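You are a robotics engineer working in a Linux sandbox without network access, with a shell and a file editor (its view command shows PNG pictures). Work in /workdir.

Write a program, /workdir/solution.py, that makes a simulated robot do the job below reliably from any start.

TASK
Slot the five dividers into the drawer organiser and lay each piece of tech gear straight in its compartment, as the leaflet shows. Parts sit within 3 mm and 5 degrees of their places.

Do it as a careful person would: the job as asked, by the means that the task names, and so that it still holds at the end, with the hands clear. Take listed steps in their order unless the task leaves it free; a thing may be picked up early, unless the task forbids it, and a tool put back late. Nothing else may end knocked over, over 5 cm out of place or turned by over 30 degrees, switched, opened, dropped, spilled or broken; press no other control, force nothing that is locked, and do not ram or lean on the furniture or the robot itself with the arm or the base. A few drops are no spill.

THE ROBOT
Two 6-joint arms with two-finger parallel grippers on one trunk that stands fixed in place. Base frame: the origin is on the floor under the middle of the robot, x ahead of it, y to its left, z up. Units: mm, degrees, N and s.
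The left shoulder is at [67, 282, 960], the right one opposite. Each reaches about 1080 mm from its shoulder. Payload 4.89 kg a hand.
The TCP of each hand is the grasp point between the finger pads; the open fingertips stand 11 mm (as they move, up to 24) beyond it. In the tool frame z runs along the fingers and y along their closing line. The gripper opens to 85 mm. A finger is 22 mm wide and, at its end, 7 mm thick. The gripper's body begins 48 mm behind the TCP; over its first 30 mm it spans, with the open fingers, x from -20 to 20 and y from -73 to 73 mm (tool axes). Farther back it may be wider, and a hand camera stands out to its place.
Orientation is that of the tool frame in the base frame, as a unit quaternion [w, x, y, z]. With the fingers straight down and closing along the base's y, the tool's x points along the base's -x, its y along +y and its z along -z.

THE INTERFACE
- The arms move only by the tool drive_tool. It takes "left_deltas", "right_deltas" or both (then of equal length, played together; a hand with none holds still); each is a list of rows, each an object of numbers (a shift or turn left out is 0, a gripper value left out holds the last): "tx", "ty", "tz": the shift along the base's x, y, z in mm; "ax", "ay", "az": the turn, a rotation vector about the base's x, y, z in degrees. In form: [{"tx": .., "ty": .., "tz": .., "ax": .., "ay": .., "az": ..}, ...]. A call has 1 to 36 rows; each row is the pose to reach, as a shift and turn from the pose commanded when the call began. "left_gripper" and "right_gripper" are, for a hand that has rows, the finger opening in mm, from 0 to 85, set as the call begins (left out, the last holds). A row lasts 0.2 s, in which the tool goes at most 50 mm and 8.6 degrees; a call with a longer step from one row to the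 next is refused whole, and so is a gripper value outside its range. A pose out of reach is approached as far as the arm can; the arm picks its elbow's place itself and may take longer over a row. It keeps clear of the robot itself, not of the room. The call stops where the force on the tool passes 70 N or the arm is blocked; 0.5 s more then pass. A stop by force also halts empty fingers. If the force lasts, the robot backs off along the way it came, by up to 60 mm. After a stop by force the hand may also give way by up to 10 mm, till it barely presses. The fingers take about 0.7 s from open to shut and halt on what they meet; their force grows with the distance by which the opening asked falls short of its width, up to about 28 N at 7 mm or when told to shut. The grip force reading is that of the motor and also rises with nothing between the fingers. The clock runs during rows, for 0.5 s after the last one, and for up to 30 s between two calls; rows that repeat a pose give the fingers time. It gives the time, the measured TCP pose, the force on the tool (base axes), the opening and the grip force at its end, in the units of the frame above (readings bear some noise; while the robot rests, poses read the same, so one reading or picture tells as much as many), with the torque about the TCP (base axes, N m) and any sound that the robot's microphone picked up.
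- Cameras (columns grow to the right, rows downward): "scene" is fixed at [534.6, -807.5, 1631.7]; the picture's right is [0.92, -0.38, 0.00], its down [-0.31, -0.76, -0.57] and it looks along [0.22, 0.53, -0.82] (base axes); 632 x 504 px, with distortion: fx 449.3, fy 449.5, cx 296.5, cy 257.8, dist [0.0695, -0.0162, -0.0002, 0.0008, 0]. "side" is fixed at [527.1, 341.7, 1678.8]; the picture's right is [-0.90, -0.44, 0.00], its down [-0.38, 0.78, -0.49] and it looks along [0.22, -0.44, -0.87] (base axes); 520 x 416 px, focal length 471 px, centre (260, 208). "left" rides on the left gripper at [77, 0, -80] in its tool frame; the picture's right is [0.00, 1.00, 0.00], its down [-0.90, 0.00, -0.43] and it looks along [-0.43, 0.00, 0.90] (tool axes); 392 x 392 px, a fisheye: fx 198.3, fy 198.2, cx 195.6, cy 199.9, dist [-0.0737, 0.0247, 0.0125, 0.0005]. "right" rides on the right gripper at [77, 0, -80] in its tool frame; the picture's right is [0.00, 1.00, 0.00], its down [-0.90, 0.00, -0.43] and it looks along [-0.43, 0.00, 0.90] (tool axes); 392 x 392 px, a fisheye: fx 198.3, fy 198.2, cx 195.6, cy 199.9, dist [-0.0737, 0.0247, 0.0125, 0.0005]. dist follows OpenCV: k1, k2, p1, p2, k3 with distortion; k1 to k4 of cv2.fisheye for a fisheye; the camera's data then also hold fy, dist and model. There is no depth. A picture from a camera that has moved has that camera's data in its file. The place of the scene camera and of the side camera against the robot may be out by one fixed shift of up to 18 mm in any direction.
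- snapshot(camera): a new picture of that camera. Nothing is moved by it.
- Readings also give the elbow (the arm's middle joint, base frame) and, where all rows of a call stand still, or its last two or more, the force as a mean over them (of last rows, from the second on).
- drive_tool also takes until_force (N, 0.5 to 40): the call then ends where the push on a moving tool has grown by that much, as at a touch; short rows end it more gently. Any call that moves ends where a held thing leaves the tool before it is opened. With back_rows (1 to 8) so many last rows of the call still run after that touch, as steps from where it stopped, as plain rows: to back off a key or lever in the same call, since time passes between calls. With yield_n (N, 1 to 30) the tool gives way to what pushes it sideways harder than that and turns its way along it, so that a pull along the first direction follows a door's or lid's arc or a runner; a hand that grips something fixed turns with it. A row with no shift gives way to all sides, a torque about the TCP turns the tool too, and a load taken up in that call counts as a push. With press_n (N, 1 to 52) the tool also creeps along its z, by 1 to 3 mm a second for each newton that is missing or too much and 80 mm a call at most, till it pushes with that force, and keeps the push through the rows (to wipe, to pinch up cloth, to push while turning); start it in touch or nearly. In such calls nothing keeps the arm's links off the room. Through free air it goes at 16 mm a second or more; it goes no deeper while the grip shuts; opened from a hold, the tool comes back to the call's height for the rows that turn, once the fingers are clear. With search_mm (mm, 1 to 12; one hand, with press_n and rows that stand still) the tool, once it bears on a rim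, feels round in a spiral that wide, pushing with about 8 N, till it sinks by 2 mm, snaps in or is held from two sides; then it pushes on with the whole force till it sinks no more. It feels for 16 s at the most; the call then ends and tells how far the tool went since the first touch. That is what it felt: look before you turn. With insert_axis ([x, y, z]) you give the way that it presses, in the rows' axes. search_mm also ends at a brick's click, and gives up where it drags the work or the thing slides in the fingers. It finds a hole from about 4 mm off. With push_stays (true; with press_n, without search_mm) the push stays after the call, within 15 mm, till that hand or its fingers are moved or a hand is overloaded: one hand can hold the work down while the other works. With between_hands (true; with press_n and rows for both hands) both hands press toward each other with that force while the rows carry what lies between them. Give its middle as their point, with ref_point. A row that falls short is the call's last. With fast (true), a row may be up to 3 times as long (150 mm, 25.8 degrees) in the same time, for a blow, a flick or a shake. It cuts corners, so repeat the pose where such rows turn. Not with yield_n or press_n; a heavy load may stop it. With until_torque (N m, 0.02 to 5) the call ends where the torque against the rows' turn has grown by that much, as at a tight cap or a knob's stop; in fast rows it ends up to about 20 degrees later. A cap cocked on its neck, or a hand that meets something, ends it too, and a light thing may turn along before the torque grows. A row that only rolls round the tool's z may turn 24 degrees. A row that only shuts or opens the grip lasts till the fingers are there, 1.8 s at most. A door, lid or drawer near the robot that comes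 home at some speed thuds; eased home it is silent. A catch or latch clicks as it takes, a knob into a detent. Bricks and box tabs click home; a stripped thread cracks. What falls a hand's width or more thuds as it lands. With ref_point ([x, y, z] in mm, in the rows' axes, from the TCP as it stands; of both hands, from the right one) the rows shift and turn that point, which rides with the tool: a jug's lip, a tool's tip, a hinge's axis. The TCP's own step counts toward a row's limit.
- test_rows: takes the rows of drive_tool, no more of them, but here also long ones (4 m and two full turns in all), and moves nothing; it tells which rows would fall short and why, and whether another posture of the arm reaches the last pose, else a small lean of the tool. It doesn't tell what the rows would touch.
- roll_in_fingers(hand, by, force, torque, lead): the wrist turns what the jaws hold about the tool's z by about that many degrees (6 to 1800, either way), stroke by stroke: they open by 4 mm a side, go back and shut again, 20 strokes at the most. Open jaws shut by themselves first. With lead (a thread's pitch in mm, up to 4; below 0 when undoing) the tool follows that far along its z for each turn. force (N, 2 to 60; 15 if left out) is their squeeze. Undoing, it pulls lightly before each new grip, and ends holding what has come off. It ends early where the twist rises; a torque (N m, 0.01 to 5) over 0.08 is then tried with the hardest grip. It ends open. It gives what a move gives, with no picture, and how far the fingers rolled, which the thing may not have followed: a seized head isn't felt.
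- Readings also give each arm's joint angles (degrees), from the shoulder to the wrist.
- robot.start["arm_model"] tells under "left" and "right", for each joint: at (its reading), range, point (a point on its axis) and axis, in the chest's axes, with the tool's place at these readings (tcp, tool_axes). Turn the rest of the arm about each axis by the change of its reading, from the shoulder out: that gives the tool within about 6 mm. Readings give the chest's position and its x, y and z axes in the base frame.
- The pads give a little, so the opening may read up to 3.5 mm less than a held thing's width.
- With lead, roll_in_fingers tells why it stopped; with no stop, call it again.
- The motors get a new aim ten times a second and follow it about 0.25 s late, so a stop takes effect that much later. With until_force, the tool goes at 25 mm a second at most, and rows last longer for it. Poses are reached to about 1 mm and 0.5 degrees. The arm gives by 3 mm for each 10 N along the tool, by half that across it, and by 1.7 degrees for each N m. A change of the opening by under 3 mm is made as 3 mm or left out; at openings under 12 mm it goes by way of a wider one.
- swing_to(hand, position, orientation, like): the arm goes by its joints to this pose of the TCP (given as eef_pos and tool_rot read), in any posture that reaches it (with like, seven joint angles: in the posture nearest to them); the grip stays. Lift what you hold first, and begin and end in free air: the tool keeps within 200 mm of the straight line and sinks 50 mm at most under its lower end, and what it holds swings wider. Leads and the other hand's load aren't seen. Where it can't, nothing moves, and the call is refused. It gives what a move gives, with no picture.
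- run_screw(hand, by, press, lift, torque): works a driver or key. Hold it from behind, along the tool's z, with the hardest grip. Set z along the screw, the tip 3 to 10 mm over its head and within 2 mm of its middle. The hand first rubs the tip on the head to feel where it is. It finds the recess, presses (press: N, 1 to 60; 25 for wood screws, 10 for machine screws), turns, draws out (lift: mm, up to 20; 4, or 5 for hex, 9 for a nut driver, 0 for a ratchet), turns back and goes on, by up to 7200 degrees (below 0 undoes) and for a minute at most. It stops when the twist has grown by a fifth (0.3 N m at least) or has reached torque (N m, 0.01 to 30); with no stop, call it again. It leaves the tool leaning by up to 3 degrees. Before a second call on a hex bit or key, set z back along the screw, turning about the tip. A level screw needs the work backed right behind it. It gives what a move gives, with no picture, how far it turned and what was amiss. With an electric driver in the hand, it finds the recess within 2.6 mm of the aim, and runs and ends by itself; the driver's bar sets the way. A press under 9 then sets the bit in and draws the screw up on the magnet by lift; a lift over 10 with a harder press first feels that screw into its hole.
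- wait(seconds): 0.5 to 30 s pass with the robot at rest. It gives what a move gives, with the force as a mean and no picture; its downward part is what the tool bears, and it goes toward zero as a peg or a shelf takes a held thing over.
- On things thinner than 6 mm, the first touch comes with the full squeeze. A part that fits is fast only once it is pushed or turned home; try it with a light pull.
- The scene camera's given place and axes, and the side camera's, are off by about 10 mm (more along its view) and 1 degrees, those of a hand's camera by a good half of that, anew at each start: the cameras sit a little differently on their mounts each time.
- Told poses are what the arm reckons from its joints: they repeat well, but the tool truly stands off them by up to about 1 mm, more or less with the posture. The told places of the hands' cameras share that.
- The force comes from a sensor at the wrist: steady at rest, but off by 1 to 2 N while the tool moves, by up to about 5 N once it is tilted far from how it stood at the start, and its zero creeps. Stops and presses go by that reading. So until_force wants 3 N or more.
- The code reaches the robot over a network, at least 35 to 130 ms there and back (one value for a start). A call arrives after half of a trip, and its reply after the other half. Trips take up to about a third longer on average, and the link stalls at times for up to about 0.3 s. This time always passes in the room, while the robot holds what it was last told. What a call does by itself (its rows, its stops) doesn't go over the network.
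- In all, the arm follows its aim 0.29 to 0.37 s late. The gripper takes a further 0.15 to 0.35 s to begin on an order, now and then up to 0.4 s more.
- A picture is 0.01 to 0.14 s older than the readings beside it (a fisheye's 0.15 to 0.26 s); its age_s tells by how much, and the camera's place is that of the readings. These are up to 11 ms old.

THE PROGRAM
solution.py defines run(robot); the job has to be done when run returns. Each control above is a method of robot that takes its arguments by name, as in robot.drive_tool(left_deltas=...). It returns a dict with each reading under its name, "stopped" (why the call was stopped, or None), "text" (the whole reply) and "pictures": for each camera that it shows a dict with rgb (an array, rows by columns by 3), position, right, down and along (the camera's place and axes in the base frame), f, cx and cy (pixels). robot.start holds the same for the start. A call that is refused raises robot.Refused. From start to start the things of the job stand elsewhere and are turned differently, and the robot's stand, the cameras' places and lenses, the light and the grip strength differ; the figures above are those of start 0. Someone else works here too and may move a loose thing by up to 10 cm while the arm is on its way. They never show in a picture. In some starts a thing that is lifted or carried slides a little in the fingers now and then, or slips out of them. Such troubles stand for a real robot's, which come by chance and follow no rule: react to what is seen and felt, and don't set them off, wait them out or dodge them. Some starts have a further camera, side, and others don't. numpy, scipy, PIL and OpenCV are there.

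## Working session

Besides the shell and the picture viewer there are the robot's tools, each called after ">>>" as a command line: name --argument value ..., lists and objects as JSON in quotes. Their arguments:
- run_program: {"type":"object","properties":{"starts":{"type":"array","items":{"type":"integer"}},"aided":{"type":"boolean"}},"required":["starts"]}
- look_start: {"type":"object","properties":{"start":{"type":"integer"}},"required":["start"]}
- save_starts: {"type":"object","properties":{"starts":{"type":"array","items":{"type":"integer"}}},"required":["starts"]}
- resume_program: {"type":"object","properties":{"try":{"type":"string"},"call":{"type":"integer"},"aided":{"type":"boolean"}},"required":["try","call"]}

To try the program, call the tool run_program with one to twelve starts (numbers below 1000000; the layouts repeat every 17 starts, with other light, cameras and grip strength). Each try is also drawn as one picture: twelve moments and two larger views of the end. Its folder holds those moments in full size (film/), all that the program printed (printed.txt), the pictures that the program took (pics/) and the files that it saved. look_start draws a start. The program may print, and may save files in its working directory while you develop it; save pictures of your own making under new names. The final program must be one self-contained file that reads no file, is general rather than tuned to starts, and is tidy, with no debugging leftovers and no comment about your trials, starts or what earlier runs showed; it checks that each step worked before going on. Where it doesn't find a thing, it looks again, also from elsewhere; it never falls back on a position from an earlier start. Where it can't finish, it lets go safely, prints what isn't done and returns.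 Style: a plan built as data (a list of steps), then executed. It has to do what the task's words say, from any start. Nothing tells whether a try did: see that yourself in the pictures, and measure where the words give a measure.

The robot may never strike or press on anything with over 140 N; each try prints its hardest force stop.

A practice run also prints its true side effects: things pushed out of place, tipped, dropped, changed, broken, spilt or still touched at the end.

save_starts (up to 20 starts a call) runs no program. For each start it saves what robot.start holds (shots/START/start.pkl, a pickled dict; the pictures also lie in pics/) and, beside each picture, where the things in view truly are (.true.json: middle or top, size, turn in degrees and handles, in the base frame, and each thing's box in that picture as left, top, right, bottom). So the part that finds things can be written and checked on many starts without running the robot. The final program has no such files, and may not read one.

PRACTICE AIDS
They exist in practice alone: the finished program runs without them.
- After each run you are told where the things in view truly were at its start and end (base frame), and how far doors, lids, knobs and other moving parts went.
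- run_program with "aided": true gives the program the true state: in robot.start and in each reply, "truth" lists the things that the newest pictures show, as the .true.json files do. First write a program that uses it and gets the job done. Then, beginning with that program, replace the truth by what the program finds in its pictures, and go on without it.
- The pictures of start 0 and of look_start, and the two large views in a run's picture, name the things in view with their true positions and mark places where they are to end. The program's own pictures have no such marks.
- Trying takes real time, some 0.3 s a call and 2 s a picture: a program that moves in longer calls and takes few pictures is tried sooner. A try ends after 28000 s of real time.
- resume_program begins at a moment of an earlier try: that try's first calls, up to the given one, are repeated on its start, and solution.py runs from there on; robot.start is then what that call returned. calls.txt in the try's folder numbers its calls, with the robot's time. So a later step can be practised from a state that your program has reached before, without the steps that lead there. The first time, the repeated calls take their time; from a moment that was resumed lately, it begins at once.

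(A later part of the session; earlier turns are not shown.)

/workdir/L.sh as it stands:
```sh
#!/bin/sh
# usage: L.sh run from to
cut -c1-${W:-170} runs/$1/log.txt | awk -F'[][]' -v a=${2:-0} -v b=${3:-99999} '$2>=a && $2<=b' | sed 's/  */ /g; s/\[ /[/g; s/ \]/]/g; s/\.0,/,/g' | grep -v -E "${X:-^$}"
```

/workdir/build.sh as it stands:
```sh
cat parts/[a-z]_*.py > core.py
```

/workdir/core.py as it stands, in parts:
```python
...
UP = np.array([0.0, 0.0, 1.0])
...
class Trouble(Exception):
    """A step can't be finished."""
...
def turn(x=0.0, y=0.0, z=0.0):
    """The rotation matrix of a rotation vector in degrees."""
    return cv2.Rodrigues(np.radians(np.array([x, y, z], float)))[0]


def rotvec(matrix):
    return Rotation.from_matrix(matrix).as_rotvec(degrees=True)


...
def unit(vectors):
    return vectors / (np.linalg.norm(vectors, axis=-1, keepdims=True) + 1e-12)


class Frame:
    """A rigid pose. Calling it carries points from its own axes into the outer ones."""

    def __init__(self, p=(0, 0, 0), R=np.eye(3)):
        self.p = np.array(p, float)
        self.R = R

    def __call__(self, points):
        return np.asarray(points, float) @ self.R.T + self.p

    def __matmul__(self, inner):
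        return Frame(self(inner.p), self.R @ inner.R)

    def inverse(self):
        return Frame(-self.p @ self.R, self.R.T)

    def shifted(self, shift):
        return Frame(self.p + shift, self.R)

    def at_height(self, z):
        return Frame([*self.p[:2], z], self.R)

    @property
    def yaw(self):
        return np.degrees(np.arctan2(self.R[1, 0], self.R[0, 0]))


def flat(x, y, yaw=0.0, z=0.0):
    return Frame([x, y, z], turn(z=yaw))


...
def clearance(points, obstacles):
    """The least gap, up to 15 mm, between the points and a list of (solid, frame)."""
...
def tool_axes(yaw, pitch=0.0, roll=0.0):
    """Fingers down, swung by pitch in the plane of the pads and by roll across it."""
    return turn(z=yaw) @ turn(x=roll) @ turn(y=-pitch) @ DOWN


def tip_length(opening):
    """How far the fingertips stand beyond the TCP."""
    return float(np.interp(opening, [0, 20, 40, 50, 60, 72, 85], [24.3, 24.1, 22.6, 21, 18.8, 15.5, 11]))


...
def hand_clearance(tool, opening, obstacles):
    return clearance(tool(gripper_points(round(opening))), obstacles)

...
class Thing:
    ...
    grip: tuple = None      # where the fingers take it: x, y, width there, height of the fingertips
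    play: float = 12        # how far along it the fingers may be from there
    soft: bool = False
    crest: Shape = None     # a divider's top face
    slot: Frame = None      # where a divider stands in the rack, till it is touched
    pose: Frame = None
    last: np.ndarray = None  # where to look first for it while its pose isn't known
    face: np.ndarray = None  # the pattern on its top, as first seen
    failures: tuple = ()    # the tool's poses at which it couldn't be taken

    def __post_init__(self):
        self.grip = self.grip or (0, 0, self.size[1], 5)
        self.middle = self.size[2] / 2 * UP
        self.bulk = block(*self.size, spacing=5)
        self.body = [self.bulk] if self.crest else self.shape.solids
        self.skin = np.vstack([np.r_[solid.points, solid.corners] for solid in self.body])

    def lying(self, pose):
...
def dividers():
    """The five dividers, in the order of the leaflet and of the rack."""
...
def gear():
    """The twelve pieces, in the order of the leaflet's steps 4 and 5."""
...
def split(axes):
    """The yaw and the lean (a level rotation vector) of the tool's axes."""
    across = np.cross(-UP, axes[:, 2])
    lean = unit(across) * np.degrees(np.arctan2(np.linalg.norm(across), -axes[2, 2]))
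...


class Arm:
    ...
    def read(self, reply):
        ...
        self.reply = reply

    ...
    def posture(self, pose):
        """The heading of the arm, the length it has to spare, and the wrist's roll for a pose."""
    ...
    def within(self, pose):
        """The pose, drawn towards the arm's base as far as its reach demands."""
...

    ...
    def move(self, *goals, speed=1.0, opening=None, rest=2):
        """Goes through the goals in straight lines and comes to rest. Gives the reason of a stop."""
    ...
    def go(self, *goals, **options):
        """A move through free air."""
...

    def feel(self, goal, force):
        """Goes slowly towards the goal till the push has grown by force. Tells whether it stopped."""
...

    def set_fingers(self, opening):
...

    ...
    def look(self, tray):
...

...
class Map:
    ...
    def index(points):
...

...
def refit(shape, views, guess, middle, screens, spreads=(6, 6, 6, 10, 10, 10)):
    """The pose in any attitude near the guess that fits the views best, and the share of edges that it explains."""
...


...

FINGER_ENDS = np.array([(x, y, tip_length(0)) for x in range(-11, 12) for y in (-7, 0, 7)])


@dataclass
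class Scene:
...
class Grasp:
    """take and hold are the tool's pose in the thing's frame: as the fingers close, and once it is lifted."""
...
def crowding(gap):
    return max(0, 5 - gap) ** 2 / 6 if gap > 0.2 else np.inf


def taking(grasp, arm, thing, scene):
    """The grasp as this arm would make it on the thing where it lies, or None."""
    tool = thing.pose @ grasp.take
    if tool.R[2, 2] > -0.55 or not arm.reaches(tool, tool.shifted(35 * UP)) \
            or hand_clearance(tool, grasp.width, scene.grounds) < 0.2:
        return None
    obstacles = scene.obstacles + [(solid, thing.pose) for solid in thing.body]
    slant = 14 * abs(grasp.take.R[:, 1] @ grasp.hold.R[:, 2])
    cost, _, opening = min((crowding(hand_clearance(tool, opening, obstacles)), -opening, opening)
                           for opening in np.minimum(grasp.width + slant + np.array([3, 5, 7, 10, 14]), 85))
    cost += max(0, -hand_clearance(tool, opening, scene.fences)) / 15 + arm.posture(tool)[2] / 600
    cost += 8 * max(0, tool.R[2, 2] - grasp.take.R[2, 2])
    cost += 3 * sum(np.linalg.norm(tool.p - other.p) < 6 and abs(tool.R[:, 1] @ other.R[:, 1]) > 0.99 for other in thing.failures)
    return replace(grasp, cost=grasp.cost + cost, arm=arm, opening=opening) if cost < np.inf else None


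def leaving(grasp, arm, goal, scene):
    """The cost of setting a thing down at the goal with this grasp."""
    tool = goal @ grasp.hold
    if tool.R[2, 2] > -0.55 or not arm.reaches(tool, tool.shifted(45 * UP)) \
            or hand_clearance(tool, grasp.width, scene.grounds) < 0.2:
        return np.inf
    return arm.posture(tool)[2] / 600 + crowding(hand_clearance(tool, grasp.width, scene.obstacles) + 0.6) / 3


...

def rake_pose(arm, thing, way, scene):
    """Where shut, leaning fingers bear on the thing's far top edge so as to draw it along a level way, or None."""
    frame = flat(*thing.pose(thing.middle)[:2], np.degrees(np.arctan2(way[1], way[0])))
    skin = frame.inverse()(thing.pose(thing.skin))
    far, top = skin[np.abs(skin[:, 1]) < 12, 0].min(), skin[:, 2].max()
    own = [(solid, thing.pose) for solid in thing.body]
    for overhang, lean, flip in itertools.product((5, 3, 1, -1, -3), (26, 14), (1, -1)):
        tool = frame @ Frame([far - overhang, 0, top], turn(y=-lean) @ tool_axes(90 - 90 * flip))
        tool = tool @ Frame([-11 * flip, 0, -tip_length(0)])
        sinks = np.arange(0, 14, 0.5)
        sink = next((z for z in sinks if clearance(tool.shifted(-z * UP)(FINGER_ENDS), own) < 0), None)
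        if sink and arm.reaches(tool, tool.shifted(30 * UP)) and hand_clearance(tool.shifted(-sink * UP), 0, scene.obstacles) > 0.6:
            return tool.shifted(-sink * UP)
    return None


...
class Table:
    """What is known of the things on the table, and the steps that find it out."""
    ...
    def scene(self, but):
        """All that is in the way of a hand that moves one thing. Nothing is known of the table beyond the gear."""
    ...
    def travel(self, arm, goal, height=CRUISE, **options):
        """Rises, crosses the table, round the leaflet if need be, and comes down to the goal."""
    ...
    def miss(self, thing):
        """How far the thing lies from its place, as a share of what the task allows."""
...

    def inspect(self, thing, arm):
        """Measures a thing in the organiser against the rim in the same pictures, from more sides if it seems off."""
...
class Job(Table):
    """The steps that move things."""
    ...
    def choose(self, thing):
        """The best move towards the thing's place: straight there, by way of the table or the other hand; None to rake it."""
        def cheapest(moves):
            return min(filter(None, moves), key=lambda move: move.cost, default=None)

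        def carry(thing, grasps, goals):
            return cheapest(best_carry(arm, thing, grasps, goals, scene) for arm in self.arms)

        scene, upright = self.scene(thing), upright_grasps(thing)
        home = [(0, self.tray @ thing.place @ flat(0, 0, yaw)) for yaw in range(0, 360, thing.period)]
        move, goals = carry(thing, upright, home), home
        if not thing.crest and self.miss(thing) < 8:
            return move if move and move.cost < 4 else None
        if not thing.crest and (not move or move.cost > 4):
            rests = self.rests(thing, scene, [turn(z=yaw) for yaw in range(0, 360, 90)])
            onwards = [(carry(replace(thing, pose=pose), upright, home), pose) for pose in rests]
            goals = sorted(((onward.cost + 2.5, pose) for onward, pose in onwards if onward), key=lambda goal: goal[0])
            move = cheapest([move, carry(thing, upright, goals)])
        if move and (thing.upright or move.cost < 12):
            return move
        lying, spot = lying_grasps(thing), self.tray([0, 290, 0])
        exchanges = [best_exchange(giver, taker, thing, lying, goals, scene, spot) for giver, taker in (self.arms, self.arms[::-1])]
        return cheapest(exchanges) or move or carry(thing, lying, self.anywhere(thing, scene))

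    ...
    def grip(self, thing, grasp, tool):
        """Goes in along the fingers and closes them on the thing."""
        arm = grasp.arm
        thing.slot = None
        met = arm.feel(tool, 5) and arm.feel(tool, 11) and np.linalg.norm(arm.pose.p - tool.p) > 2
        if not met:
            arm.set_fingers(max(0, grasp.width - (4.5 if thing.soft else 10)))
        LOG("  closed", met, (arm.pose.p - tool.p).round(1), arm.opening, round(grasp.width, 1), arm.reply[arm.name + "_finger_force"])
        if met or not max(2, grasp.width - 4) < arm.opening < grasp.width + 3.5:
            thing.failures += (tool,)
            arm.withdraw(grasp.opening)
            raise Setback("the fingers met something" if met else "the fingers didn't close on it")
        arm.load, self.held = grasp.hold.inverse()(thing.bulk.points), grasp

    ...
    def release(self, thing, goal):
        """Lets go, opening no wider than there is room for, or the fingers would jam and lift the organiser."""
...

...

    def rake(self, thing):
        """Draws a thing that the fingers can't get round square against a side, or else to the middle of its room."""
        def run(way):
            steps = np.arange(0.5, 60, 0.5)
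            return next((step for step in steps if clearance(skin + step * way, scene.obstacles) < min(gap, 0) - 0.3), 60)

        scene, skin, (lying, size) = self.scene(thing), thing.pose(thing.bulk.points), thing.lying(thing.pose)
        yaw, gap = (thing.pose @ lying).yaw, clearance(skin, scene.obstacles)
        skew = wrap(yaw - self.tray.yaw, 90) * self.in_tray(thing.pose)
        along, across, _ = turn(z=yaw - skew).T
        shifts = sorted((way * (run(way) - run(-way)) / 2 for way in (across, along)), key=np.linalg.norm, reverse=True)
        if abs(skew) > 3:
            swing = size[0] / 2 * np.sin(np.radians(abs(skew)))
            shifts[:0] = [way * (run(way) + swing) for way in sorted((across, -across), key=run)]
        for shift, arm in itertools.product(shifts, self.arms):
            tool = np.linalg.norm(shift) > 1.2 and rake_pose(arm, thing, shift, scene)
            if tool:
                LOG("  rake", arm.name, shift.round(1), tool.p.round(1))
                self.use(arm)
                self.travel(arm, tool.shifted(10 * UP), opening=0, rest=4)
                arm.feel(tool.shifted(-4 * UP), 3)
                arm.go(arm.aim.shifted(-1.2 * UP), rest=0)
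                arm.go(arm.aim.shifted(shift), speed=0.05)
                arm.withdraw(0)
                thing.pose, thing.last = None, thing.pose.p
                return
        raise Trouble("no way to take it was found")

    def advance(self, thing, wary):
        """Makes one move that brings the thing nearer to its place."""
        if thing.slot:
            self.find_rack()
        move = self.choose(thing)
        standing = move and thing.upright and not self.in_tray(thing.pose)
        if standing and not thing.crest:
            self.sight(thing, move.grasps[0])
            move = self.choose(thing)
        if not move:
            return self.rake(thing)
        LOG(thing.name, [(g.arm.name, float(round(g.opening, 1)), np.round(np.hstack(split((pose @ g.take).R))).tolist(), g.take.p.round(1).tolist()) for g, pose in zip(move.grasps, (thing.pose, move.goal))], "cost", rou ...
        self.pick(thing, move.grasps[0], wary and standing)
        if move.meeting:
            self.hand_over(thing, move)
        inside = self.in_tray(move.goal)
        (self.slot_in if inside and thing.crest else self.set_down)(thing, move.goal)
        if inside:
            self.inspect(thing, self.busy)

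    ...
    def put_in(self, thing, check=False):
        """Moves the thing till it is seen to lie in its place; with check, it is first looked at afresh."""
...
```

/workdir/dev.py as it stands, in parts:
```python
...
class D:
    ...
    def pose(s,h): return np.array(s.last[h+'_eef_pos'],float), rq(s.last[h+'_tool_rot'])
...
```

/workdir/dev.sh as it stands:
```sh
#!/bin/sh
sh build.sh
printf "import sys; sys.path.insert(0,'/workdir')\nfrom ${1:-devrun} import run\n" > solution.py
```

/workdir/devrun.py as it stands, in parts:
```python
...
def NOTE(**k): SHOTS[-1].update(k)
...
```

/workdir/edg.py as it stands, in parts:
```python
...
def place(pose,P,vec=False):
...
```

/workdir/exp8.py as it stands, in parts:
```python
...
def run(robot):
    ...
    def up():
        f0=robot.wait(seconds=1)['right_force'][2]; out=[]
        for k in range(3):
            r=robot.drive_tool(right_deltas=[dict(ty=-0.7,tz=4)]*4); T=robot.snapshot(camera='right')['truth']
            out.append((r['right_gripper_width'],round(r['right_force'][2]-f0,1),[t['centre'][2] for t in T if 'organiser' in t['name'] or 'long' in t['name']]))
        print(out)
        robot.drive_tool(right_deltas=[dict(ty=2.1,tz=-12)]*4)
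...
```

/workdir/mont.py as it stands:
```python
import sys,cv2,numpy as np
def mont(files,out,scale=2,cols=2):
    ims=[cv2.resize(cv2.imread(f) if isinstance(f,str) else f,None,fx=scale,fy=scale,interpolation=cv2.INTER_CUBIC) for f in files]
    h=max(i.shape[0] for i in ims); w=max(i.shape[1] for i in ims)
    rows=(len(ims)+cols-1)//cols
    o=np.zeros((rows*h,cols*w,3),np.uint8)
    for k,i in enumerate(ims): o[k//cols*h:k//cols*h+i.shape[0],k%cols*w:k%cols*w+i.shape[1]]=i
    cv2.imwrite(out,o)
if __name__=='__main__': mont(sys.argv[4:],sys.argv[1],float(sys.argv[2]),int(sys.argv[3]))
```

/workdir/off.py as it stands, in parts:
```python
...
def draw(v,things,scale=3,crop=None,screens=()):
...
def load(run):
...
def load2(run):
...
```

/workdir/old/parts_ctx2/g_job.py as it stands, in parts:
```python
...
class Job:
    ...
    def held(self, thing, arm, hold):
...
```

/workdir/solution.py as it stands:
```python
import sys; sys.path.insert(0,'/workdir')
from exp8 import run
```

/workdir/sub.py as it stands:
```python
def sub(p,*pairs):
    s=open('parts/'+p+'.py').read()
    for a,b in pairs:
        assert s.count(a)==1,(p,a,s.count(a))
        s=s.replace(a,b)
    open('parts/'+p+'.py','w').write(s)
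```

>>> resume_program --try "029_start1" --call 476 --aided true

```text
start 1: the program ran to its end; ended at 1370 s after 81 calls; force stops 0; side effects: none; picture: runs/033_start1/film.png
truly, at the start (base frame, mm): drawer organiser middle [725.0, -197.0, 757.0], turned -89.0 degrees; long divider middle [878.0, -286.0, 758.0], turned -91.0 degrees; long divider middle [902.0, -286.0, 758.0], turned -91.0 degrees; short divider middle [926.0, -287.0, 758.0], turned -91.0 degrees; short divider middle [950.0, -287.0, 758.0], turned -91.0 degrees; short divider middle [974.0, -287.0, 758.0], turned -91.0 degrees; pink travel mouse middle [724.0, -450.0, 755.0], turned -23.0 degrees; green clip microphone carton middle [631.0, 73.0, 757.0], turned -85.0 degrees; purple power bank middle [743.0, 62.0, 752.0], turned -179.0 degrees; mini shotgun microphone middle [829.0, -647.0, 757.0], turned 97.0 degrees; white watch strap carton middle [875.0, 53.0, 752.0], turned -32.0 degrees; folded red tripod middle [841.0, -478.0, 753.0], turned 95.0 degrees; blue phone clamp middle [992.0, 171.0, 756.0], turned -110.0 degrees; orange battery case middle [763.0, -635.0, 750.0], turned 76.0 degrees; grey action camera middle [1030.0, -535.0, 761.0], turned -107.0 degrees; yellow card safe middle [827.0, 152.0, 750.0], turned 148.0 degrees
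truly, at the end (base frame, mm): drawer organiser middle [726.0, -196.0, 757.0], turned -89.0 degrees; long divider middle [693.0, -197.0, 758.0], turned -89.0 degrees; long divider middle [758.0, -196.0, 758.0], turned -89.0 degrees; short divider middle [724.0, -131.0, 758.0], turned -179.0 degrees; short divider middle [726.0, -196.0, 758.0], turned -179.0 degrees; short divider middle [727.0, -261.0, 758.0], turned 1.0 degrees; pink travel mouse middle [649.0, -75.0, 759.0], turned -89.0 degrees; green clip microphone carton middle [797.0, -73.0, 761.0], turned -89.0 degrees; purple power bank middle [743.0, 62.0, 752.0], turned -179.0 degrees; mini shotgun microphone middle [829.0, -647.0, 757.0], turned 97.0 degrees; white watch strap carton middle [722.0, -75.0, 756.0], turned -90.0 degrees; folded red tripod middle [841.0, -478.0, 753.0], turned 95.0 degrees; blue phone clamp middle [649.0, -165.0, 760.0], turned -179.0 degrees; orange battery case middle [800.0, -163.0, 754.0], turned -179.0 degrees; grey action camera middle [1030.0, -535.0, 761.0], turned -107.0 degrees; yellow card safe middle [800.0, -227.0, 754.0], turned -179.0 degrees
22.0:31.9/19.1 33.9:34.1/0.0
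[(33.6, -1.0, [757.0, 758.0, 759.0]), (34.1, -0.7, [757.0, 758.0, 758.0]), (34.1, -0.7, [757.0, 758.0, 758.0])]
22.0:31.9/20.3 33.9:34.1/0.2
[(34.1, 0.4, [757.0, 758.0, 758.0]), (34.1, -0.5, [757.0, 758.0, 758.0]), (34.1, -1.4, [757.0, 758.0, 758.0])]
22.0:31.9/19.1 34.4:34.1/0.0
[(33.6, -1.2, [757.0, 758.0, 758.0]), (34.1, -1.6, [757.0, 758.0, 758.0]), (34.1, -0.8, [757.0, 758.0, 758.0])]
22.0:31.9/19.3 35.5:34.8/0.1
[(34.8, -1.3, [757.0, 759.0, 759.0]), (35.3, -2.6, [757.0, 760.0, 759.0]), (35.3, -1.9, [757.0, 760.0, 760.0])]
22.0:31.9/20.3 37.0:34.8/0.1
[(36.0, -4.0, [757.0, 759.0, 759.0]), (36.0, -3.6, [757.0, 760.0, 761.0]), (36.5, -4.9, [757.0, 761.0, 761.0])]
22.0:31.9/20.9 38.0:36.5/0.1 32.8:33.1/0.0
[(33.1, -1.0, [757.0, 758.0, 758.0]), (33.1, -0.9, [757.0, 758.0, 758.0]), (33.1, -1.0, [757.0, 758.0, 758.0])]
34.0:33.1/0.1
('20.0:20.4/0.0', '22.0:20.4/0.1') ('20.4:20.4/0.0', '22.4:23.3/0.1') ('20.8:21.1/0.1', '22.8:21.1/0.0') ('29.5:29.3/0.2', '31.5:32.4/0.0') ('30.0:30.5/0.0', '32.0:30.5/0.1') ('30.5:30.5/0.0', '32.5:33.1/0.1')
```

```bash
cd /workdir && python - <<'EOF'
from sub import sub
sub('h_job',
('''        """Lets go, opening no wider than there is room for, or the fingers would jam and lift the organiser."""
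        arm, width = self.busy, self.busy.opening + 0.2
        room = hand_clearance(goal @ self.held.hold, width, self.scene(thing).obstacles)
        LOG("  release", width, round(room, 1))
        arm.withdraw(width + np.clip(2 * room - 1, 1.2, 4.5))
''','''        """Lets go, with the fingers no wider than there is room for, or they would jam and lift the dividers."""
        arm, width, obstacles = self.busy, self.busy.opening, self.scene(thing).obstacles
        rooms = [hand_clearance(goal @ self.held.hold @ flat(0, y), width, obstacles) for y in (0, -1, 1)]
        arm.load = None
        if max(rooms) < 1.3:
            # The opening can't change by less than 3 mm, so a narrow one is reached from a wider one.
            arm.set_fingers(width + 6)
            arm.set_fingers(width + 0.9)
            LOG("  narrow", arm.opening, arm.squeeze)
        for _ in range(3):
            if arm.squeeze > 3 or arm.opening < width + 0.5:
                arm.set_fingers(arm.opening + np.clip(2 * rooms[0] - 1, 2.6, 4.5))
        LOG("  release", width, np.round(rooms, 1), arm.opening, arm.squeeze)
        arm.back_off()
'''),
('''                arm.withdraw(0)
''','''                arm.back_off()
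'''),
('''arm.reply[arm.name + "_finger_force"]''','arm.squeeze'))
sub('d_arm',
('''        self.opening = reply[self.name + "_gripper_width"]
        self.reply = reply
''','''        self.opening, self.squeeze = reply[self.name + "_gripper_width"], reply[self.name + "_finger_force"]
'''),
('''    def withdraw(self, opening, distance=50):
        """Lets go and backs off along the fingers."""
        self.load = None
        self.set_fingers(opening)
        self.move(self.within(self.aim @ Frame([0, 0, -distance])), speed=0.3)
''','''    def back_off(self, distance=50):
        self.move(self.within(self.aim @ Frame([0, 0, -distance])), speed=0.3)

    def withdraw(self, opening, distance=50):
        """Lets go and backs off along the fingers."""
        self.load = None
        self.set_fingers(opening)
        self.back_off(distance)
'''))
EOF
grep -n "\.reply" parts/*.py
cat > bed.py <<'EOF'
"""test bed: resume 029_start1 call 476 (earbud case at the floor, gripped)"""
from rs import *
LOG=devrun.LOG
def bed(robot):
    st=pickle.load(open('/workdir/shots/1/start.pkl','rb'))
    robot.start=dict(robot.start); robot.start.setdefault('arm_model',st['arm_model']); robot.start.setdefault('chest position',st['chest position'])
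    J=Job(robot); J.tray=flat(725.4,-195.9,0.9,740); J.right.mount=Frame(*pickle.load(open('/workdir/v/mount29.pkl','rb')))
    J.arms=(J.right,J.left); J.left.reaches=lambda *p:False
    J.rack=flat(878,-286,-91,744); J.leaflet=flat(1000,-200,0,740); J.busy=J.right
    for d in J.dividers: d.slot=None; d.pose=J.tray@d.place
    for th in J.gear[:7]: th.pose=J.tray@th.place
    for th,(x,y,a) in zip(J.gear[8:],((1030,-535,-107),(743,62,-179),(841,-475,95),(829,-647,97))): th.pose=flat(x,y,a,740)
    for th in J.gear: th.last=J.tray.p
    e=J.gear[7]; hold=(J.tray@e.place).inverse()@J.right.pose
    J.held=Grasp(0,hold,hold,32,J.right,40); J.right.asked=22
    return J,{t.name:t for t in J.gear}
EOF
cat > t36.py <<'EOF'
from off import *
class A:
    def reaches(s,*p): return True
J=Table.__new__(Table); J.dividers=dividers(); J.gear=gear(); J.tray=flat(0,0,0,0); J.rack=flat(300,0); J.leaflet=flat(600,0)
for t in J.dividers+J.gear: t.pose=t.place
for t in J.gear:
    out=[]
    for way in (np.array([1.,0,0]),np.array([0,1.,0])):
        t.pose=t.place; sc=J.scene(t); w=t.place.R@way
        run=next(s for s in np.arange(0,40,.5) if clearance(t.pose(t.bulk.points)+s*w,sc.obstacles)<0.1)
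        for off in (run,4):
            t.pose=t.place.shifted(off*w); tool=rake_pose(A(),t,-w,sc)
            if tool is None: out.append(f'{off}:None'); continue
            P=t.pose.inverse()(tool(FINGER_ENDS)); low=P[P[:,2].argmin()]
            out.append(f'{off}: lean {np.linalg.norm(split(tool.R)[1]):.0f} over {low@way-t.size@way/2:.0f} sink {t.size[2]-low[2]:.1f}')
    t.pose=t.place; print(t.name,out)
EOF
sh build.sh; python t36.py
```

```text
green carton ['11.5: lean 26 over 5 sink 3.0', '4: lean 26 over 5 sink 3.0', '16.0: lean 26 over 5 sink 3.0', '4: lean 26 over 5 sink 3.0']
white carton ['7.5: lean 26 over -3 sink 0.5', '4: lean 14 over 1 sink 0.5', '15.0: lean 26 over -3 sink 0.5', '4: lean 26 over 5 sink 3.0']
mouse ['8.0: lean 14 over -3 sink 12.6', '4: lean 14 over -1 sink 13.1', '13.0: lean 14 over -2 sink 4.6', '4: lean 14 over 4 sink 6.6']
battery case ['12.0:None', '4: lean 14 over 3 sink 1.2', '14.0: lean 14 over -3 sink 0.2', '4: lean 14 over 5 sink 1.7']
charger ['15.0: lean 26 over 5 sink 4.4', '4: lean 26 over 5 sink 4.4', '15.0: lean 26 over 5 sink 4.4', '4: lean 26 over 5 sink 4.4']
phone clamp ['11.0: lean 26 over 4 sink 3.7', '4: lean 26 over 5 sink 3.7', '14.5:None', '4:None']
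card safe ['10.0:None', '4: lean 14 over 1 sink 2.0', '14.0: lean 14 over -3 sink 1.0', '4: lean 14 over 5 sink 3.0']
earbud case ['8.5: lean 26 over -3 sink 2.5', '4: lean 14 over 1 sink 3.0', '14.0: lean 26 over -3 sink 2.5', '4: lean 26 over 5 sink 6.5']
action camera ['11.0: lean 26 over 5 sink 4.0', '4: lean 26 over 5 sink 4.0', '14.0: lean 26 over 4 sink 4.0', '4: lean 26 over 4 sink 4.0']
power bank ['10.0: lean 14 over -4 sink 1.5', '4: lean 14 over 2 sink 3.0', '16.0: lean 14 over -3 sink 1.5', '4: lean 26 over 5 sink 5.5']
tripod ['7.0: lean 14 over -3 sink 4.0', '4: lean 26 over -3 sink 5.5', '17.0: lean 26 over -4 sink 3.5', '4: lean 26 over 4 sink 7.5']
microphone ['9.0: lean 14 over 5 sink 3.5', '4: lean 14 over 5 sink 3.5', '23.5: lean 14 over 5 sink 5.5', '4: lean 26 over 5 sink 9.5']
```

```bash
cd /workdir && cat > exp9.py <<'EOF'
from bed import *
import core
def main(robot):
    J,G=bed(robot); e=G['earbud case']; a=J.right
    a.go(a.aim.shifted([0,0,1])); a.go(a.aim.shifted([0,-7.5,0]),speed=.05); a.feel(a.aim.shifted([0,0,-4]),4)
    J.release(e,J.tray@e.place@flat(7.5,0)); J.inspect(e,a)
    drive=a.drive
    def spy(poses,*p,**k):
        r=drive(poses,*p,**k)
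        if a.opening<2 and a.pose.p[2]<800:
            P=e.pose.inverse()(a.pose(FINGER_ENDS)); low=P[P[:,2].argmin()]
            LOG('     drive',bool(r),low.round(1),robot.wait(seconds=0.5)['right_force'])
        return r
    a.drive=spy
    core.ATTEMPTS=3
    try: J.put_in(e)
    except Trouble as t: LOG(t)
def run(robot): devrun.run(robot,main)
EOF
sh dev.sh exp9
```

```text
(no output)
```

>>> resume_program --try "029_start1" --call 476 --aided true

```text
start 1: the program ran to its end; ended at 1445 s after 75 calls; force stops 0; side effects: none; picture: runs/034_start1/film.png
truly, at the start (base frame, mm): drawer organiser middle [725.0, -197.0, 757.0], turned -89.0 degrees; long divider middle [878.0, -286.0, 758.0], turned -91.0 degrees; long divider middle [902.0, -286.0, 758.0], turned -91.0 degrees; short divider middle [926.0, -287.0, 758.0], turned -91.0 degrees; short divider middle [950.0, -287.0, 758.0], turned -91.0 degrees; short divider middle [974.0, -287.0, 758.0], turned -91.0 degrees; pink travel mouse middle [724.0, -450.0, 755.0], turned -23.0 degrees; green clip microphone carton middle [631.0, 73.0, 757.0], turned -85.0 degrees; purple power bank middle [743.0, 62.0, 752.0], turned -179.0 degrees; mini shotgun microphone middle [829.0, -647.0, 757.0], turned 97.0 degrees; white watch strap carton middle [875.0, 53.0, 752.0], turned -32.0 degrees; folded red tripod middle [841.0, -478.0, 753.0], turned 95.0 degrees; blue phone clamp middle [992.0, 171.0, 756.0], turned -110.0 degrees; orange battery case middle [763.0, -635.0, 750.0], turned 76.0 degrees; grey action camera middle [1030.0, -535.0, 761.0], turned -107.0 degrees; yellow card safe middle [827.0, 152.0, 750.0], turned 148.0 degrees
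truly, at the end (base frame, mm): drawer organiser middle [725.0, -196.0, 757.0], turned -89.0 degrees; long divider middle [694.0, -197.0, 758.0], turned -89.0 degrees; long divider middle [758.0, -196.0, 758.0], turned -89.0 degrees; short divider middle [724.0, -132.0, 758.0], turned -179.0 degrees; short divider middle [725.0, -196.0, 758.0], turned -179.0 degrees; short divider middle [726.0, -261.0, 758.0], turned 1.0 degrees; pink travel mouse middle [649.0, -74.0, 759.0], turned -89.0 degrees; green clip microphone carton middle [797.0, -73.0, 761.0], turned -89.0 degrees; purple power bank middle [743.0, 62.0, 752.0], turned -179.0 degrees; mini shotgun microphone middle [829.0, -647.0, 757.0], turned 97.0 degrees; white watch strap carton middle [722.0, -75.0, 756.0], turned -90.0 degrees; folded red tripod middle [841.0, -478.0, 753.0], turned 95.0 degrees; blue phone clamp middle [649.0, -165.0, 760.0], turned -179.0 degrees; orange battery case middle [800.0, -163.0, 754.0], turned -179.0 degrees; grey action camera middle [1030.0, -535.0, 761.0], turned -107.0 degrees; yellow card safe middle [800.0, -227.0, 754.0], turned -179.0 degrees
```

```bash
cd /workdir && ./L.sh 034_start1
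```

```text
[5] narrow 33.1 0.1
[5] release 31.9 [0.6 -0.4 0.1] 33.1 0.1
[11] tray [-0.1 -0. 0.] 0.14 0.98
[11] check 2 [7.1 0.1] -0.0 0.87 truth None
[29] tray [-0. 0. 0.] 0.06 1.0
[29] check 7 [6.9 -0.1] -0.2 0.79 truth None
[29] rake right [-0.1 6.7 -0.] [726.3 -251. 793.7]
[32] drive True [21.1 -6.5 23.8] [1.9, 0.2, -0.6]
[34] drive False [21.1 -6.4 23.8] [1.2, 0.7, 2.0]
[36] drive False [14.6 -7.2 23.9] [2.4, -1.3, 1.8]
[48] tray [-0.1 -0. 0.] 0.01 1.0
[48] hunt [726. -235. 740.] -> [0.1 -39.3 17.] [-0. 0. 1.] -90 merit 1.33 truth None
[48] rake right [-0.1 7. -0.] [726.4 -251.5 793.7]
[51] drive True [20.9 -6.9 23.8] [1.9, 0.1, -0.2]
[53] drive False [20.9 -6.8 23.7] [1.8, 0.4, 2.5]
[55] drive False [14.6 -7. 24.1] [1.2, -1, 2.5]
[67] tray [0. 0. 0.] 0.02 1.0
[67] hunt [726. -235. 740.] -> [0.2 -39.2 17.] [-0. -0. 1.] -89 merit 1.32 truth None
[67] rake right [-0.1 7. -0.] [726.5 -251.3 793.7]
[70] drive True [20.9 -6.5 23.8] [2, 0.4, -0.6]
[72] drive False [20.9 -6.4 23.7] [1.4, 0.5, 2.0]
[74] drive False [14. -6.7 23.9] [0.9, -1.2, 2.8]
[75] too many attempts have failed
[75] end, cpu 31 pictures 19 t 1445.0
```

```bash
cd /workdir && cat > exp9.py <<'EOF'
from bed import *
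import core
def main(robot):
    J,G=bed(robot); e=G['earbud case']; a=J.right
    a.go(a.aim.shifted([0,0,1])); a.go(a.aim.shifted([0,-7.5,0]),speed=.05); a.feel(a.aim.shifted([0,0,-4]),4)
    J.release(e,J.tray@e.place@flat(7,0)); shift=np.array([0,7.,0]); P0=e.pose
    tool=rake_pose(a,e,shift,J.scene(e))
    def note(tag):
        P=P0.inverse()(a.pose(FINGER_ENDS)); low=P[P[:,2].argmin()]; f=robot.wait(seconds=0.5)['right_force']
        devrun.TAG(tag); v=a.look(J.tray); q,sh=refit(e.shape,[v],P0,e.middle,(),(6,1,.5,2,6,3)); d=P0.inverse()@q
        LOG(tag,low.round(1),f,(d(e.middle)-e.middle).round(1),rotvec(d.R).round(),round(sh,2)); devrun.NOTE(pose=(P0.p,P0.R))
    J.travel(a,tool.shifted(10*UP),opening=0,rest=4); note('above')
    a.feel(tool.shifted(-4*UP),3); a.go(a.aim.shifted(-1.2*UP),rest=0); note('pressed')
    for k in range(4): a.go(a.aim.shifted(shift/2),speed=0.05,rest=0); note('drawn')
    a.go(a.aim.shifted(10*UP),speed=0.1); note('lifted')
def run(robot): devrun.run(robot,main)
EOF
sh dev.sh exp9
```

```text
(no output)
```

>>> resume_program --try "029_start1" --call 476 --aided true

```text
start 1: the program ran to its end; ended at 1290 s after 29 calls; force stops 0; side effects: none; picture: runs/035_start1/film.png
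truly, at the start (base frame, mm): drawer organiser middle [725.0, -197.0, 757.0], turned -89.0 degrees; long divider middle [878.0, -286.0, 758.0], turned -91.0 degrees; long divider middle [902.0, -286.0, 758.0], turned -91.0 degrees; short divider middle [926.0, -287.0, 758.0], turned -91.0 degrees; short divider middle [950.0, -287.0, 758.0], turned -91.0 degrees; short divider middle [974.0, -287.0, 758.0], turned -91.0 degrees; pink travel mouse middle [724.0, -450.0, 755.0], turned -23.0 degrees; green clip microphone carton middle [631.0, 73.0, 757.0], turned -85.0 degrees; purple power bank middle [743.0, 62.0, 752.0], turned -179.0 degrees; mini shotgun microphone middle [829.0, -647.0, 757.0], turned 97.0 degrees; white watch strap carton middle [875.0, 53.0, 752.0], turned -32.0 degrees; folded red tripod middle [841.0, -478.0, 753.0], turned 95.0 degrees; blue phone clamp middle [992.0, 171.0, 756.0], turned -110.0 degrees; orange battery case middle [763.0, -635.0, 750.0], turned 76.0 degrees; grey action camera middle [1030.0, -535.0, 761.0], turned -107.0 degrees; yellow card safe middle [827.0, 152.0, 750.0], turned 148.0 degrees
truly, at the end (base frame, mm): drawer organiser middle [725.0, -196.0, 757.0], turned -89.0 degrees; long divider middle [693.0, -197.0, 758.0], turned -89.0 degrees; long divider middle [758.0, -196.0, 758.0], turned -89.0 degrees; short divider middle [724.0, -132.0, 758.0], turned -179.0 degrees; short divider middle [725.0, -196.0, 758.0], turned -179.0 degrees; short divider middle [726.0, -261.0, 758.0], turned 1.0 degrees; pink travel mouse middle [649.0, -74.0, 759.0], turned -89.0 degrees; green clip microphone carton middle [797.0, -73.0, 761.0], turned -89.0 degrees; purple power bank middle [743.0, 62.0, 752.0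], turned -179.0 degrees; mini shotgun microphone middle [829.0, -647.0, 757.0], turned 97.0 degrees; white watch strap carton middle [722.0, -75.0, 756.0], turned -90.0 degrees; folded red tripod middle [841.0, -478.0, 753.0], turned 95.0 degrees; blue phone clamp middle [649.0, -165.0, 760.0], turned -179.0 degrees; orange battery case middle [800.0, -163.0, 754.0], turned -179.0 degrees; grey action camera middle [1030.0, -535.0, 761.0], turned -107.0 degrees; yellow card safe middle [800.0, -227.0, 754.0], turned -179.0 degrees
```

```bash
cd /workdir && ./L.sh 035_start1; python - <<'EOF'
from off import *
S=load2('035_start1'); e=gear()[7]
ims=[draw(s['view'],[(e.shape,Frame(*s['pose']))],4,(Frame(*s['pose'])(e.middle),48)) for s in S]
mont(ims,'v/m.png',1,4)
EOF
```

```text
[5] narrow 33.1 0.1
[5] release 31.9 [0.6 -0.4 0.1] 33.1 0.1
[10] above [20.8 -7.2 32.9] [1.5, 0.1, -0.5] [0. 0.1 -0.] [0. -0. 0.] 0.24
[14] pressed [21. -7.1 23.8] [1.9, 0.3, 1.9] [-0.1 0.6 0.] [-0. -0. 0.] 0.18
[17] drawn [17.6 -7.2 23.9] [0.3, -1.2, 2.3] [-0. -0.3 0.] [-0. -0. -0.] 0.19
[20] drawn [15.2 -6.9 23.7] [1.3, -1.7, 2.6] [0.2 0.6 -0.1] [0. 0. 0.] 0.45
[23] drawn [11.1 -6.7 23.6] [0.8, -2.1, 1.2] [-0. -0. 0.] [-0. -0. -0.] 0.27
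[26] drawn [7.5 -6.5 23.8] [0.8, -1.8, 2.6] [0. 0.5 0.] [-0. -0. -0.] 0.32
[29] lifted [7.4 -6.7 32.8] [1.2, 0.1, -1.5] [-0.1 0.6 0.1] [-1. 0. -1.] 0.36
[29] end, cpu 1 pictures 7 t 1289.4
```

View /workdir/v/m.png

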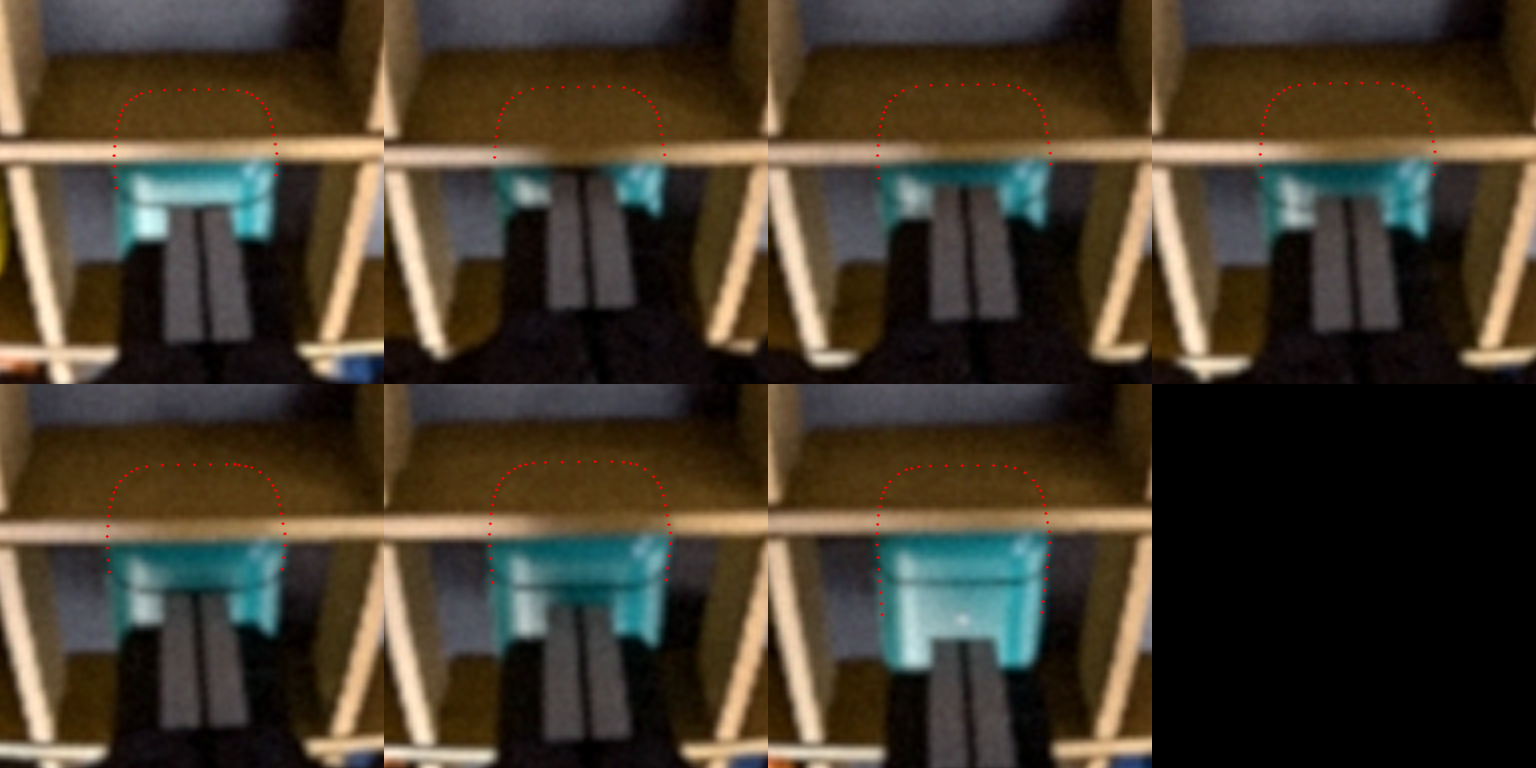

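```bash
cd /workdir && python - <<'EOF'
from sub import sub
s=open('parts/f_grasps.py').read()
i=s.index('def rake_pose(')
s=s[:i]+'''def rake_pose(arm, thing, way, scene):
    """Where shut, leaning fingers hook over the thing's far top edge so as to draw it along a level way, or None."""
    frame = flat(*thing.pose(thing.middle)[:2], np.degrees(np.arctan2(way[1], way[0])))
    skin = frame.inverse()(thing.pose(thing.skin))
    skin = skin[np.abs(skin[:, 1]) < 12]
    far = skin[:, 0].min()
    top = skin[skin[:, 0] < far + 12, 2].max()
    for (overhang, lean), flip in itertools.product(((5, 26), (3, 26), (3, 18), (1.5, 26), (1.5, 14)), (1, -1)):
        edge = [far - overhang, 0, top - overhang * np.tan(np.radians(lean)) - 1]
        tool = frame @ Frame(edge, turn(y=-lean) @ tool_axes(90 - 90 * flip)) @ Frame([-11 * flip, 0, -tip_length(0)])
        if arm.reaches(tool, tool.shifted(30 * UP)) and hand_clearance(tool, 0, scene.obstacles) > 0.3:
            return tool
    return None
'''
open('parts/f_grasps.py','w').write(s)
sub('f_grasps',
('''FINGER_ENDS = np.array([(x, y, tip_length(0)) for x in range(-11, 12) for y in (-7, 0, 7)])


''',''),
('''    return max(0, 5 - gap) ** 2 / 6 if gap > 0.2 else np.inf
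''','''    """The cost of a narrow gap; the fingers' taper finds its way past a slight overlap."""
    return max(0, 5 - gap) ** 2 / 6 + 20 * max(0, 0.2 - gap) if gap > -1 else np.inf
'''),
('''np.array([3, 5, 7, 10, 14])''','''np.array([2, 3, 5, 7, 10, 14])'''),
('''    return arm.posture(tool)[2] / 600 + crowding(hand_clearance(tool, grasp.width, scene.obstacles) + 0.6) / 3
''','''    gap = hand_clearance(tool, grasp.width, scene.obstacles)
    return arm.posture(tool)[2] / 600 + crowding(gap + 0.6) / 3 if gap > -0.4 else np.inf
'''),
('''    cost += max(0, -hand_clearance(tool, opening, scene.fences))''','''    cost += 2 * (opening < grasp.width + 2.5) + max(0, -hand_clearance(tool, opening, scene.fences))'''))
sub('h_job',
('''straight there, by way of the table or the other hand; None to rake it."""''','''straight there, or by way of the table or the other hand. May be None."""'''),
('''        if not thing.crest and self.miss(thing) < 8:
            return move if move and move.cost < 4 else None
''','''        if not thing.crest and self.miss(thing) < 8:
            return move
'''),
('''    def rake(self, thing):
        """Draws a thing that the fingers can't get round square against a side, or else to the middle of its room."""
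''','''    def rake(self, thing, askew=False):
        """Draws a thing square against a side, or else to the middle of its room. Tells whether it found a way.

        With askew, the fingers hook over a side that is free and draw it off the one that it lies against.
        """
'''),
('''        for shift, arm in itertools.product(shifts, self.arms):
            tool = np.linalg.norm(shift) > 1.2 and rake_pose(arm, thing, shift, scene)
            if tool:
''','''        strokes = [(shift, shift) for shift in shifts if np.linalg.norm(shift) > 1.2]
        if askew:
            strokes = [(way, shift + way * min(run(way), 0.7 * np.linalg.norm(shift))) for _, shift in strokes
                       for way in sorted(np.cross([UP, -UP], unit(shift)), key=run, reverse=True)]
        for (way, shift), arm in itertools.product(strokes, self.arms):
            tool = rake_pose(arm, thing, way, scene)
            if tool and thing.tries(tool) < 2:
'''),
('''                arm.feel(tool.shifted(-4 * UP), 3)
''','''                arm.feel(tool.shifted(-8 * UP), 3)
'''),
('''                thing.pose, thing.last = None, thing.pose.p
                return
        raise Trouble("no way to take it was found")
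''','''                thing.pose, thing.last, thing.tried = None, thing.pose.p, (*thing.tried, tool)
                return True
        return False
'''),
('''        if not move:
            return self.rake(thing)
''','''        awkward = not move or move.cost > (4 if self.miss(thing) < 8 else 16)
        if awkward and self.rake(thing) or not move and self.rake(thing, askew=True):
            return
        if not move:
            raise Trouble("no way to take it was found")
'''),
('''thing.failures += (tool,)''','''thing.tried += (tool,)'''))
sub('f_grasps',('''    cost += 3 * sum(np.linalg.norm(tool.p - other.p) < 6 and abs(tool.R[:, 1] @ other.R[:, 1]) > 0.99 for other in thing.failures)
''','''    cost += 3 * thing.tries(tool)
'''))
sub('c_things',('''    failures: tuple = ()    # the tool's poses at which it couldn't be taken
''','''    tried: tuple = ()       # the tool's poses at which it was raked or couldn't be taken
'''),
('''    @property
    def upright(self):''','''    def tries(self, tool):
        return sum(np.linalg.norm(tool.p - other.p) < 6 and abs(tool.R[:, 1] @ other.R[:, 1]) > 0.99 for other in self.tried)

    @property
    def upright(self):'''))
EOF
cat > exp9.py <<'EOF'
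from bed import *
import core
def push(J,th,local):
    shift=th.pose.R@np.array([*local,0.]); arm=J.right; tool=rake_pose(arm,th,shift,J.scene(th))
    if not tool: return LOG('NO RAKE',th.name,local)
    J.travel(arm,tool.shifted(10*UP),opening=0,rest=4); arm.feel(tool.shifted(-8*UP),3)
    arm.go(arm.aim.shifted(-1.2*UP),rest=0); arm.go(arm.aim.shifted(shift),speed=0.05); arm.back_off()
    th.pose=th.pose.shifted(shift); th.last=th.pose.p
def main(robot):
    J,G=bed(robot); e=G['earbud case']; a=J.right
    a.go(a.aim.shifted([0,0,1])); a.go(a.aim.shifted([0,-7.5,0]),speed=.05); a.feel(a.aim.shifted([0,0,-4]),4)
    J.release(e,J.tray@e.place@flat(7.5,0)); e.pose=None
    core.ATTEMPTS=7
    for name,ds in (('earbud case',[]),('battery case',[(0,13.5)]),('earbud case',[(0,14)]),('card safe',[(9.5,0),(0,14)])):
        LOG('=====',name,ds)
        try:
            for d in ds: push(J,G[name],d)
            G[name].pose=None; J.put_in(G[name])
        except Trouble as t: LOG('TROUBLE',t)
def run(robot): devrun.run(robot,main)
EOF
sh dev.sh exp9
```

```text
(no output)
```

>>> resume_program --try "029_start1" --call 476 --aided true

```text
start 1: the program ran to its end; ended at 2761 s after 444 calls; force stops 0; side effects: none; picture: runs/036_start1/film.png
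truly, at the start (base frame, mm): drawer organiser middle [725.0, -197.0, 757.0], turned -89.0 degrees; long divider middle [878.0, -286.0, 758.0], turned -91.0 degrees; long divider middle [902.0, -286.0, 758.0], turned -91.0 degrees; short divider middle [926.0, -287.0, 758.0], turned -91.0 degrees; short divider middle [950.0, -287.0, 758.0], turned -91.0 degrees; short divider middle [974.0, -287.0, 758.0], turned -91.0 degrees; pink travel mouse middle [724.0, -450.0, 755.0], turned -23.0 degrees; green clip microphone carton middle [631.0, 73.0, 757.0], turned -85.0 degrees; purple power bank middle [743.0, 62.0, 752.0], turned -179.0 degrees; mini shotgun microphone middle [829.0, -647.0, 757.0], turned 97.0 degrees; white watch strap carton middle [875.0, 53.0, 752.0], turned -32.0 degrees; folded red tripod middle [841.0, -478.0, 753.0], turned 95.0 degrees; blue phone clamp middle [992.0, 171.0, 756.0], turned -110.0 degrees; orange battery case middle [763.0, -635.0, 750.0], turned 76.0 degrees; grey action camera middle [1030.0, -535.0, 761.0], turned -107.0 degrees; yellow card safe middle [827.0, 152.0, 750.0], turned 148.0 degrees
truly, at the end (base frame, mm): drawer organiser middle [740.0, -202.0, 757.0], turned -88.0 degrees; long divider middle [708.0, -203.0, 758.0], turned -88.0 degrees; long divider middle [772.0, -201.0, 758.0], turned -88.0 degrees; short divider middle [738.0, -136.0, 758.0], turned -178.0 degrees; short divider middle [740.0, -201.0, 758.0], turned -178.0 degrees; short divider middle [741.0, -267.0, 758.0], turned 2.0 degrees; pink travel mouse middle [662.0, -80.0, 759.0], turned -88.0 degrees; green clip microphone carton middle [809.0, -73.0, 761.0], turned -88.0 degrees; purple power bank middle [743.0, 62.0, 752.0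], turned -179.0 degrees; mini shotgun microphone middle [829.0, -647.0, 757.0], turned 97.0 degrees; white watch strap carton middle [735.0, -80.0, 756.0], turned -89.0 degrees; folded red tripod middle [841.0, -478.0, 753.0], turned 95.0 degrees; blue phone clamp middle [662.0, -171.0, 760.0], turned -179.0 degrees; orange battery case middle [812.0, -153.0, 754.0], turned -178.0 degrees; grey action camera middle [1030.0, -535.0, 761.0], turned -107.0 degrees; yellow card safe middle [824.0, -219.0, 754.0], turned 179.0 degrees
battery case: the fingers didn't close on it
battery case: the fingers didn't close on it
battery case: the fingers didn't close on it
battery case: the fingers didn't close on it
battery case: the fingers didn't close on it
battery case: the fingers didn't close on it
battery case: the fingers didn't close on it
earbud case: the fingers didn't close on it
earbud case: the fingers didn't close on it
earbud case: the fingers didn't close on it
earbud case: the fingers didn't close on it
earbud case: the fingers didn't close on it
earbud case: the fingers didn't close on it
card safe: the fingers didn't close on it
card safe: the fingers didn't close on it
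card safe: the fingers didn't close on it
card safe: the fingers didn't close on it
card safe: the fingers didn't close on it
```

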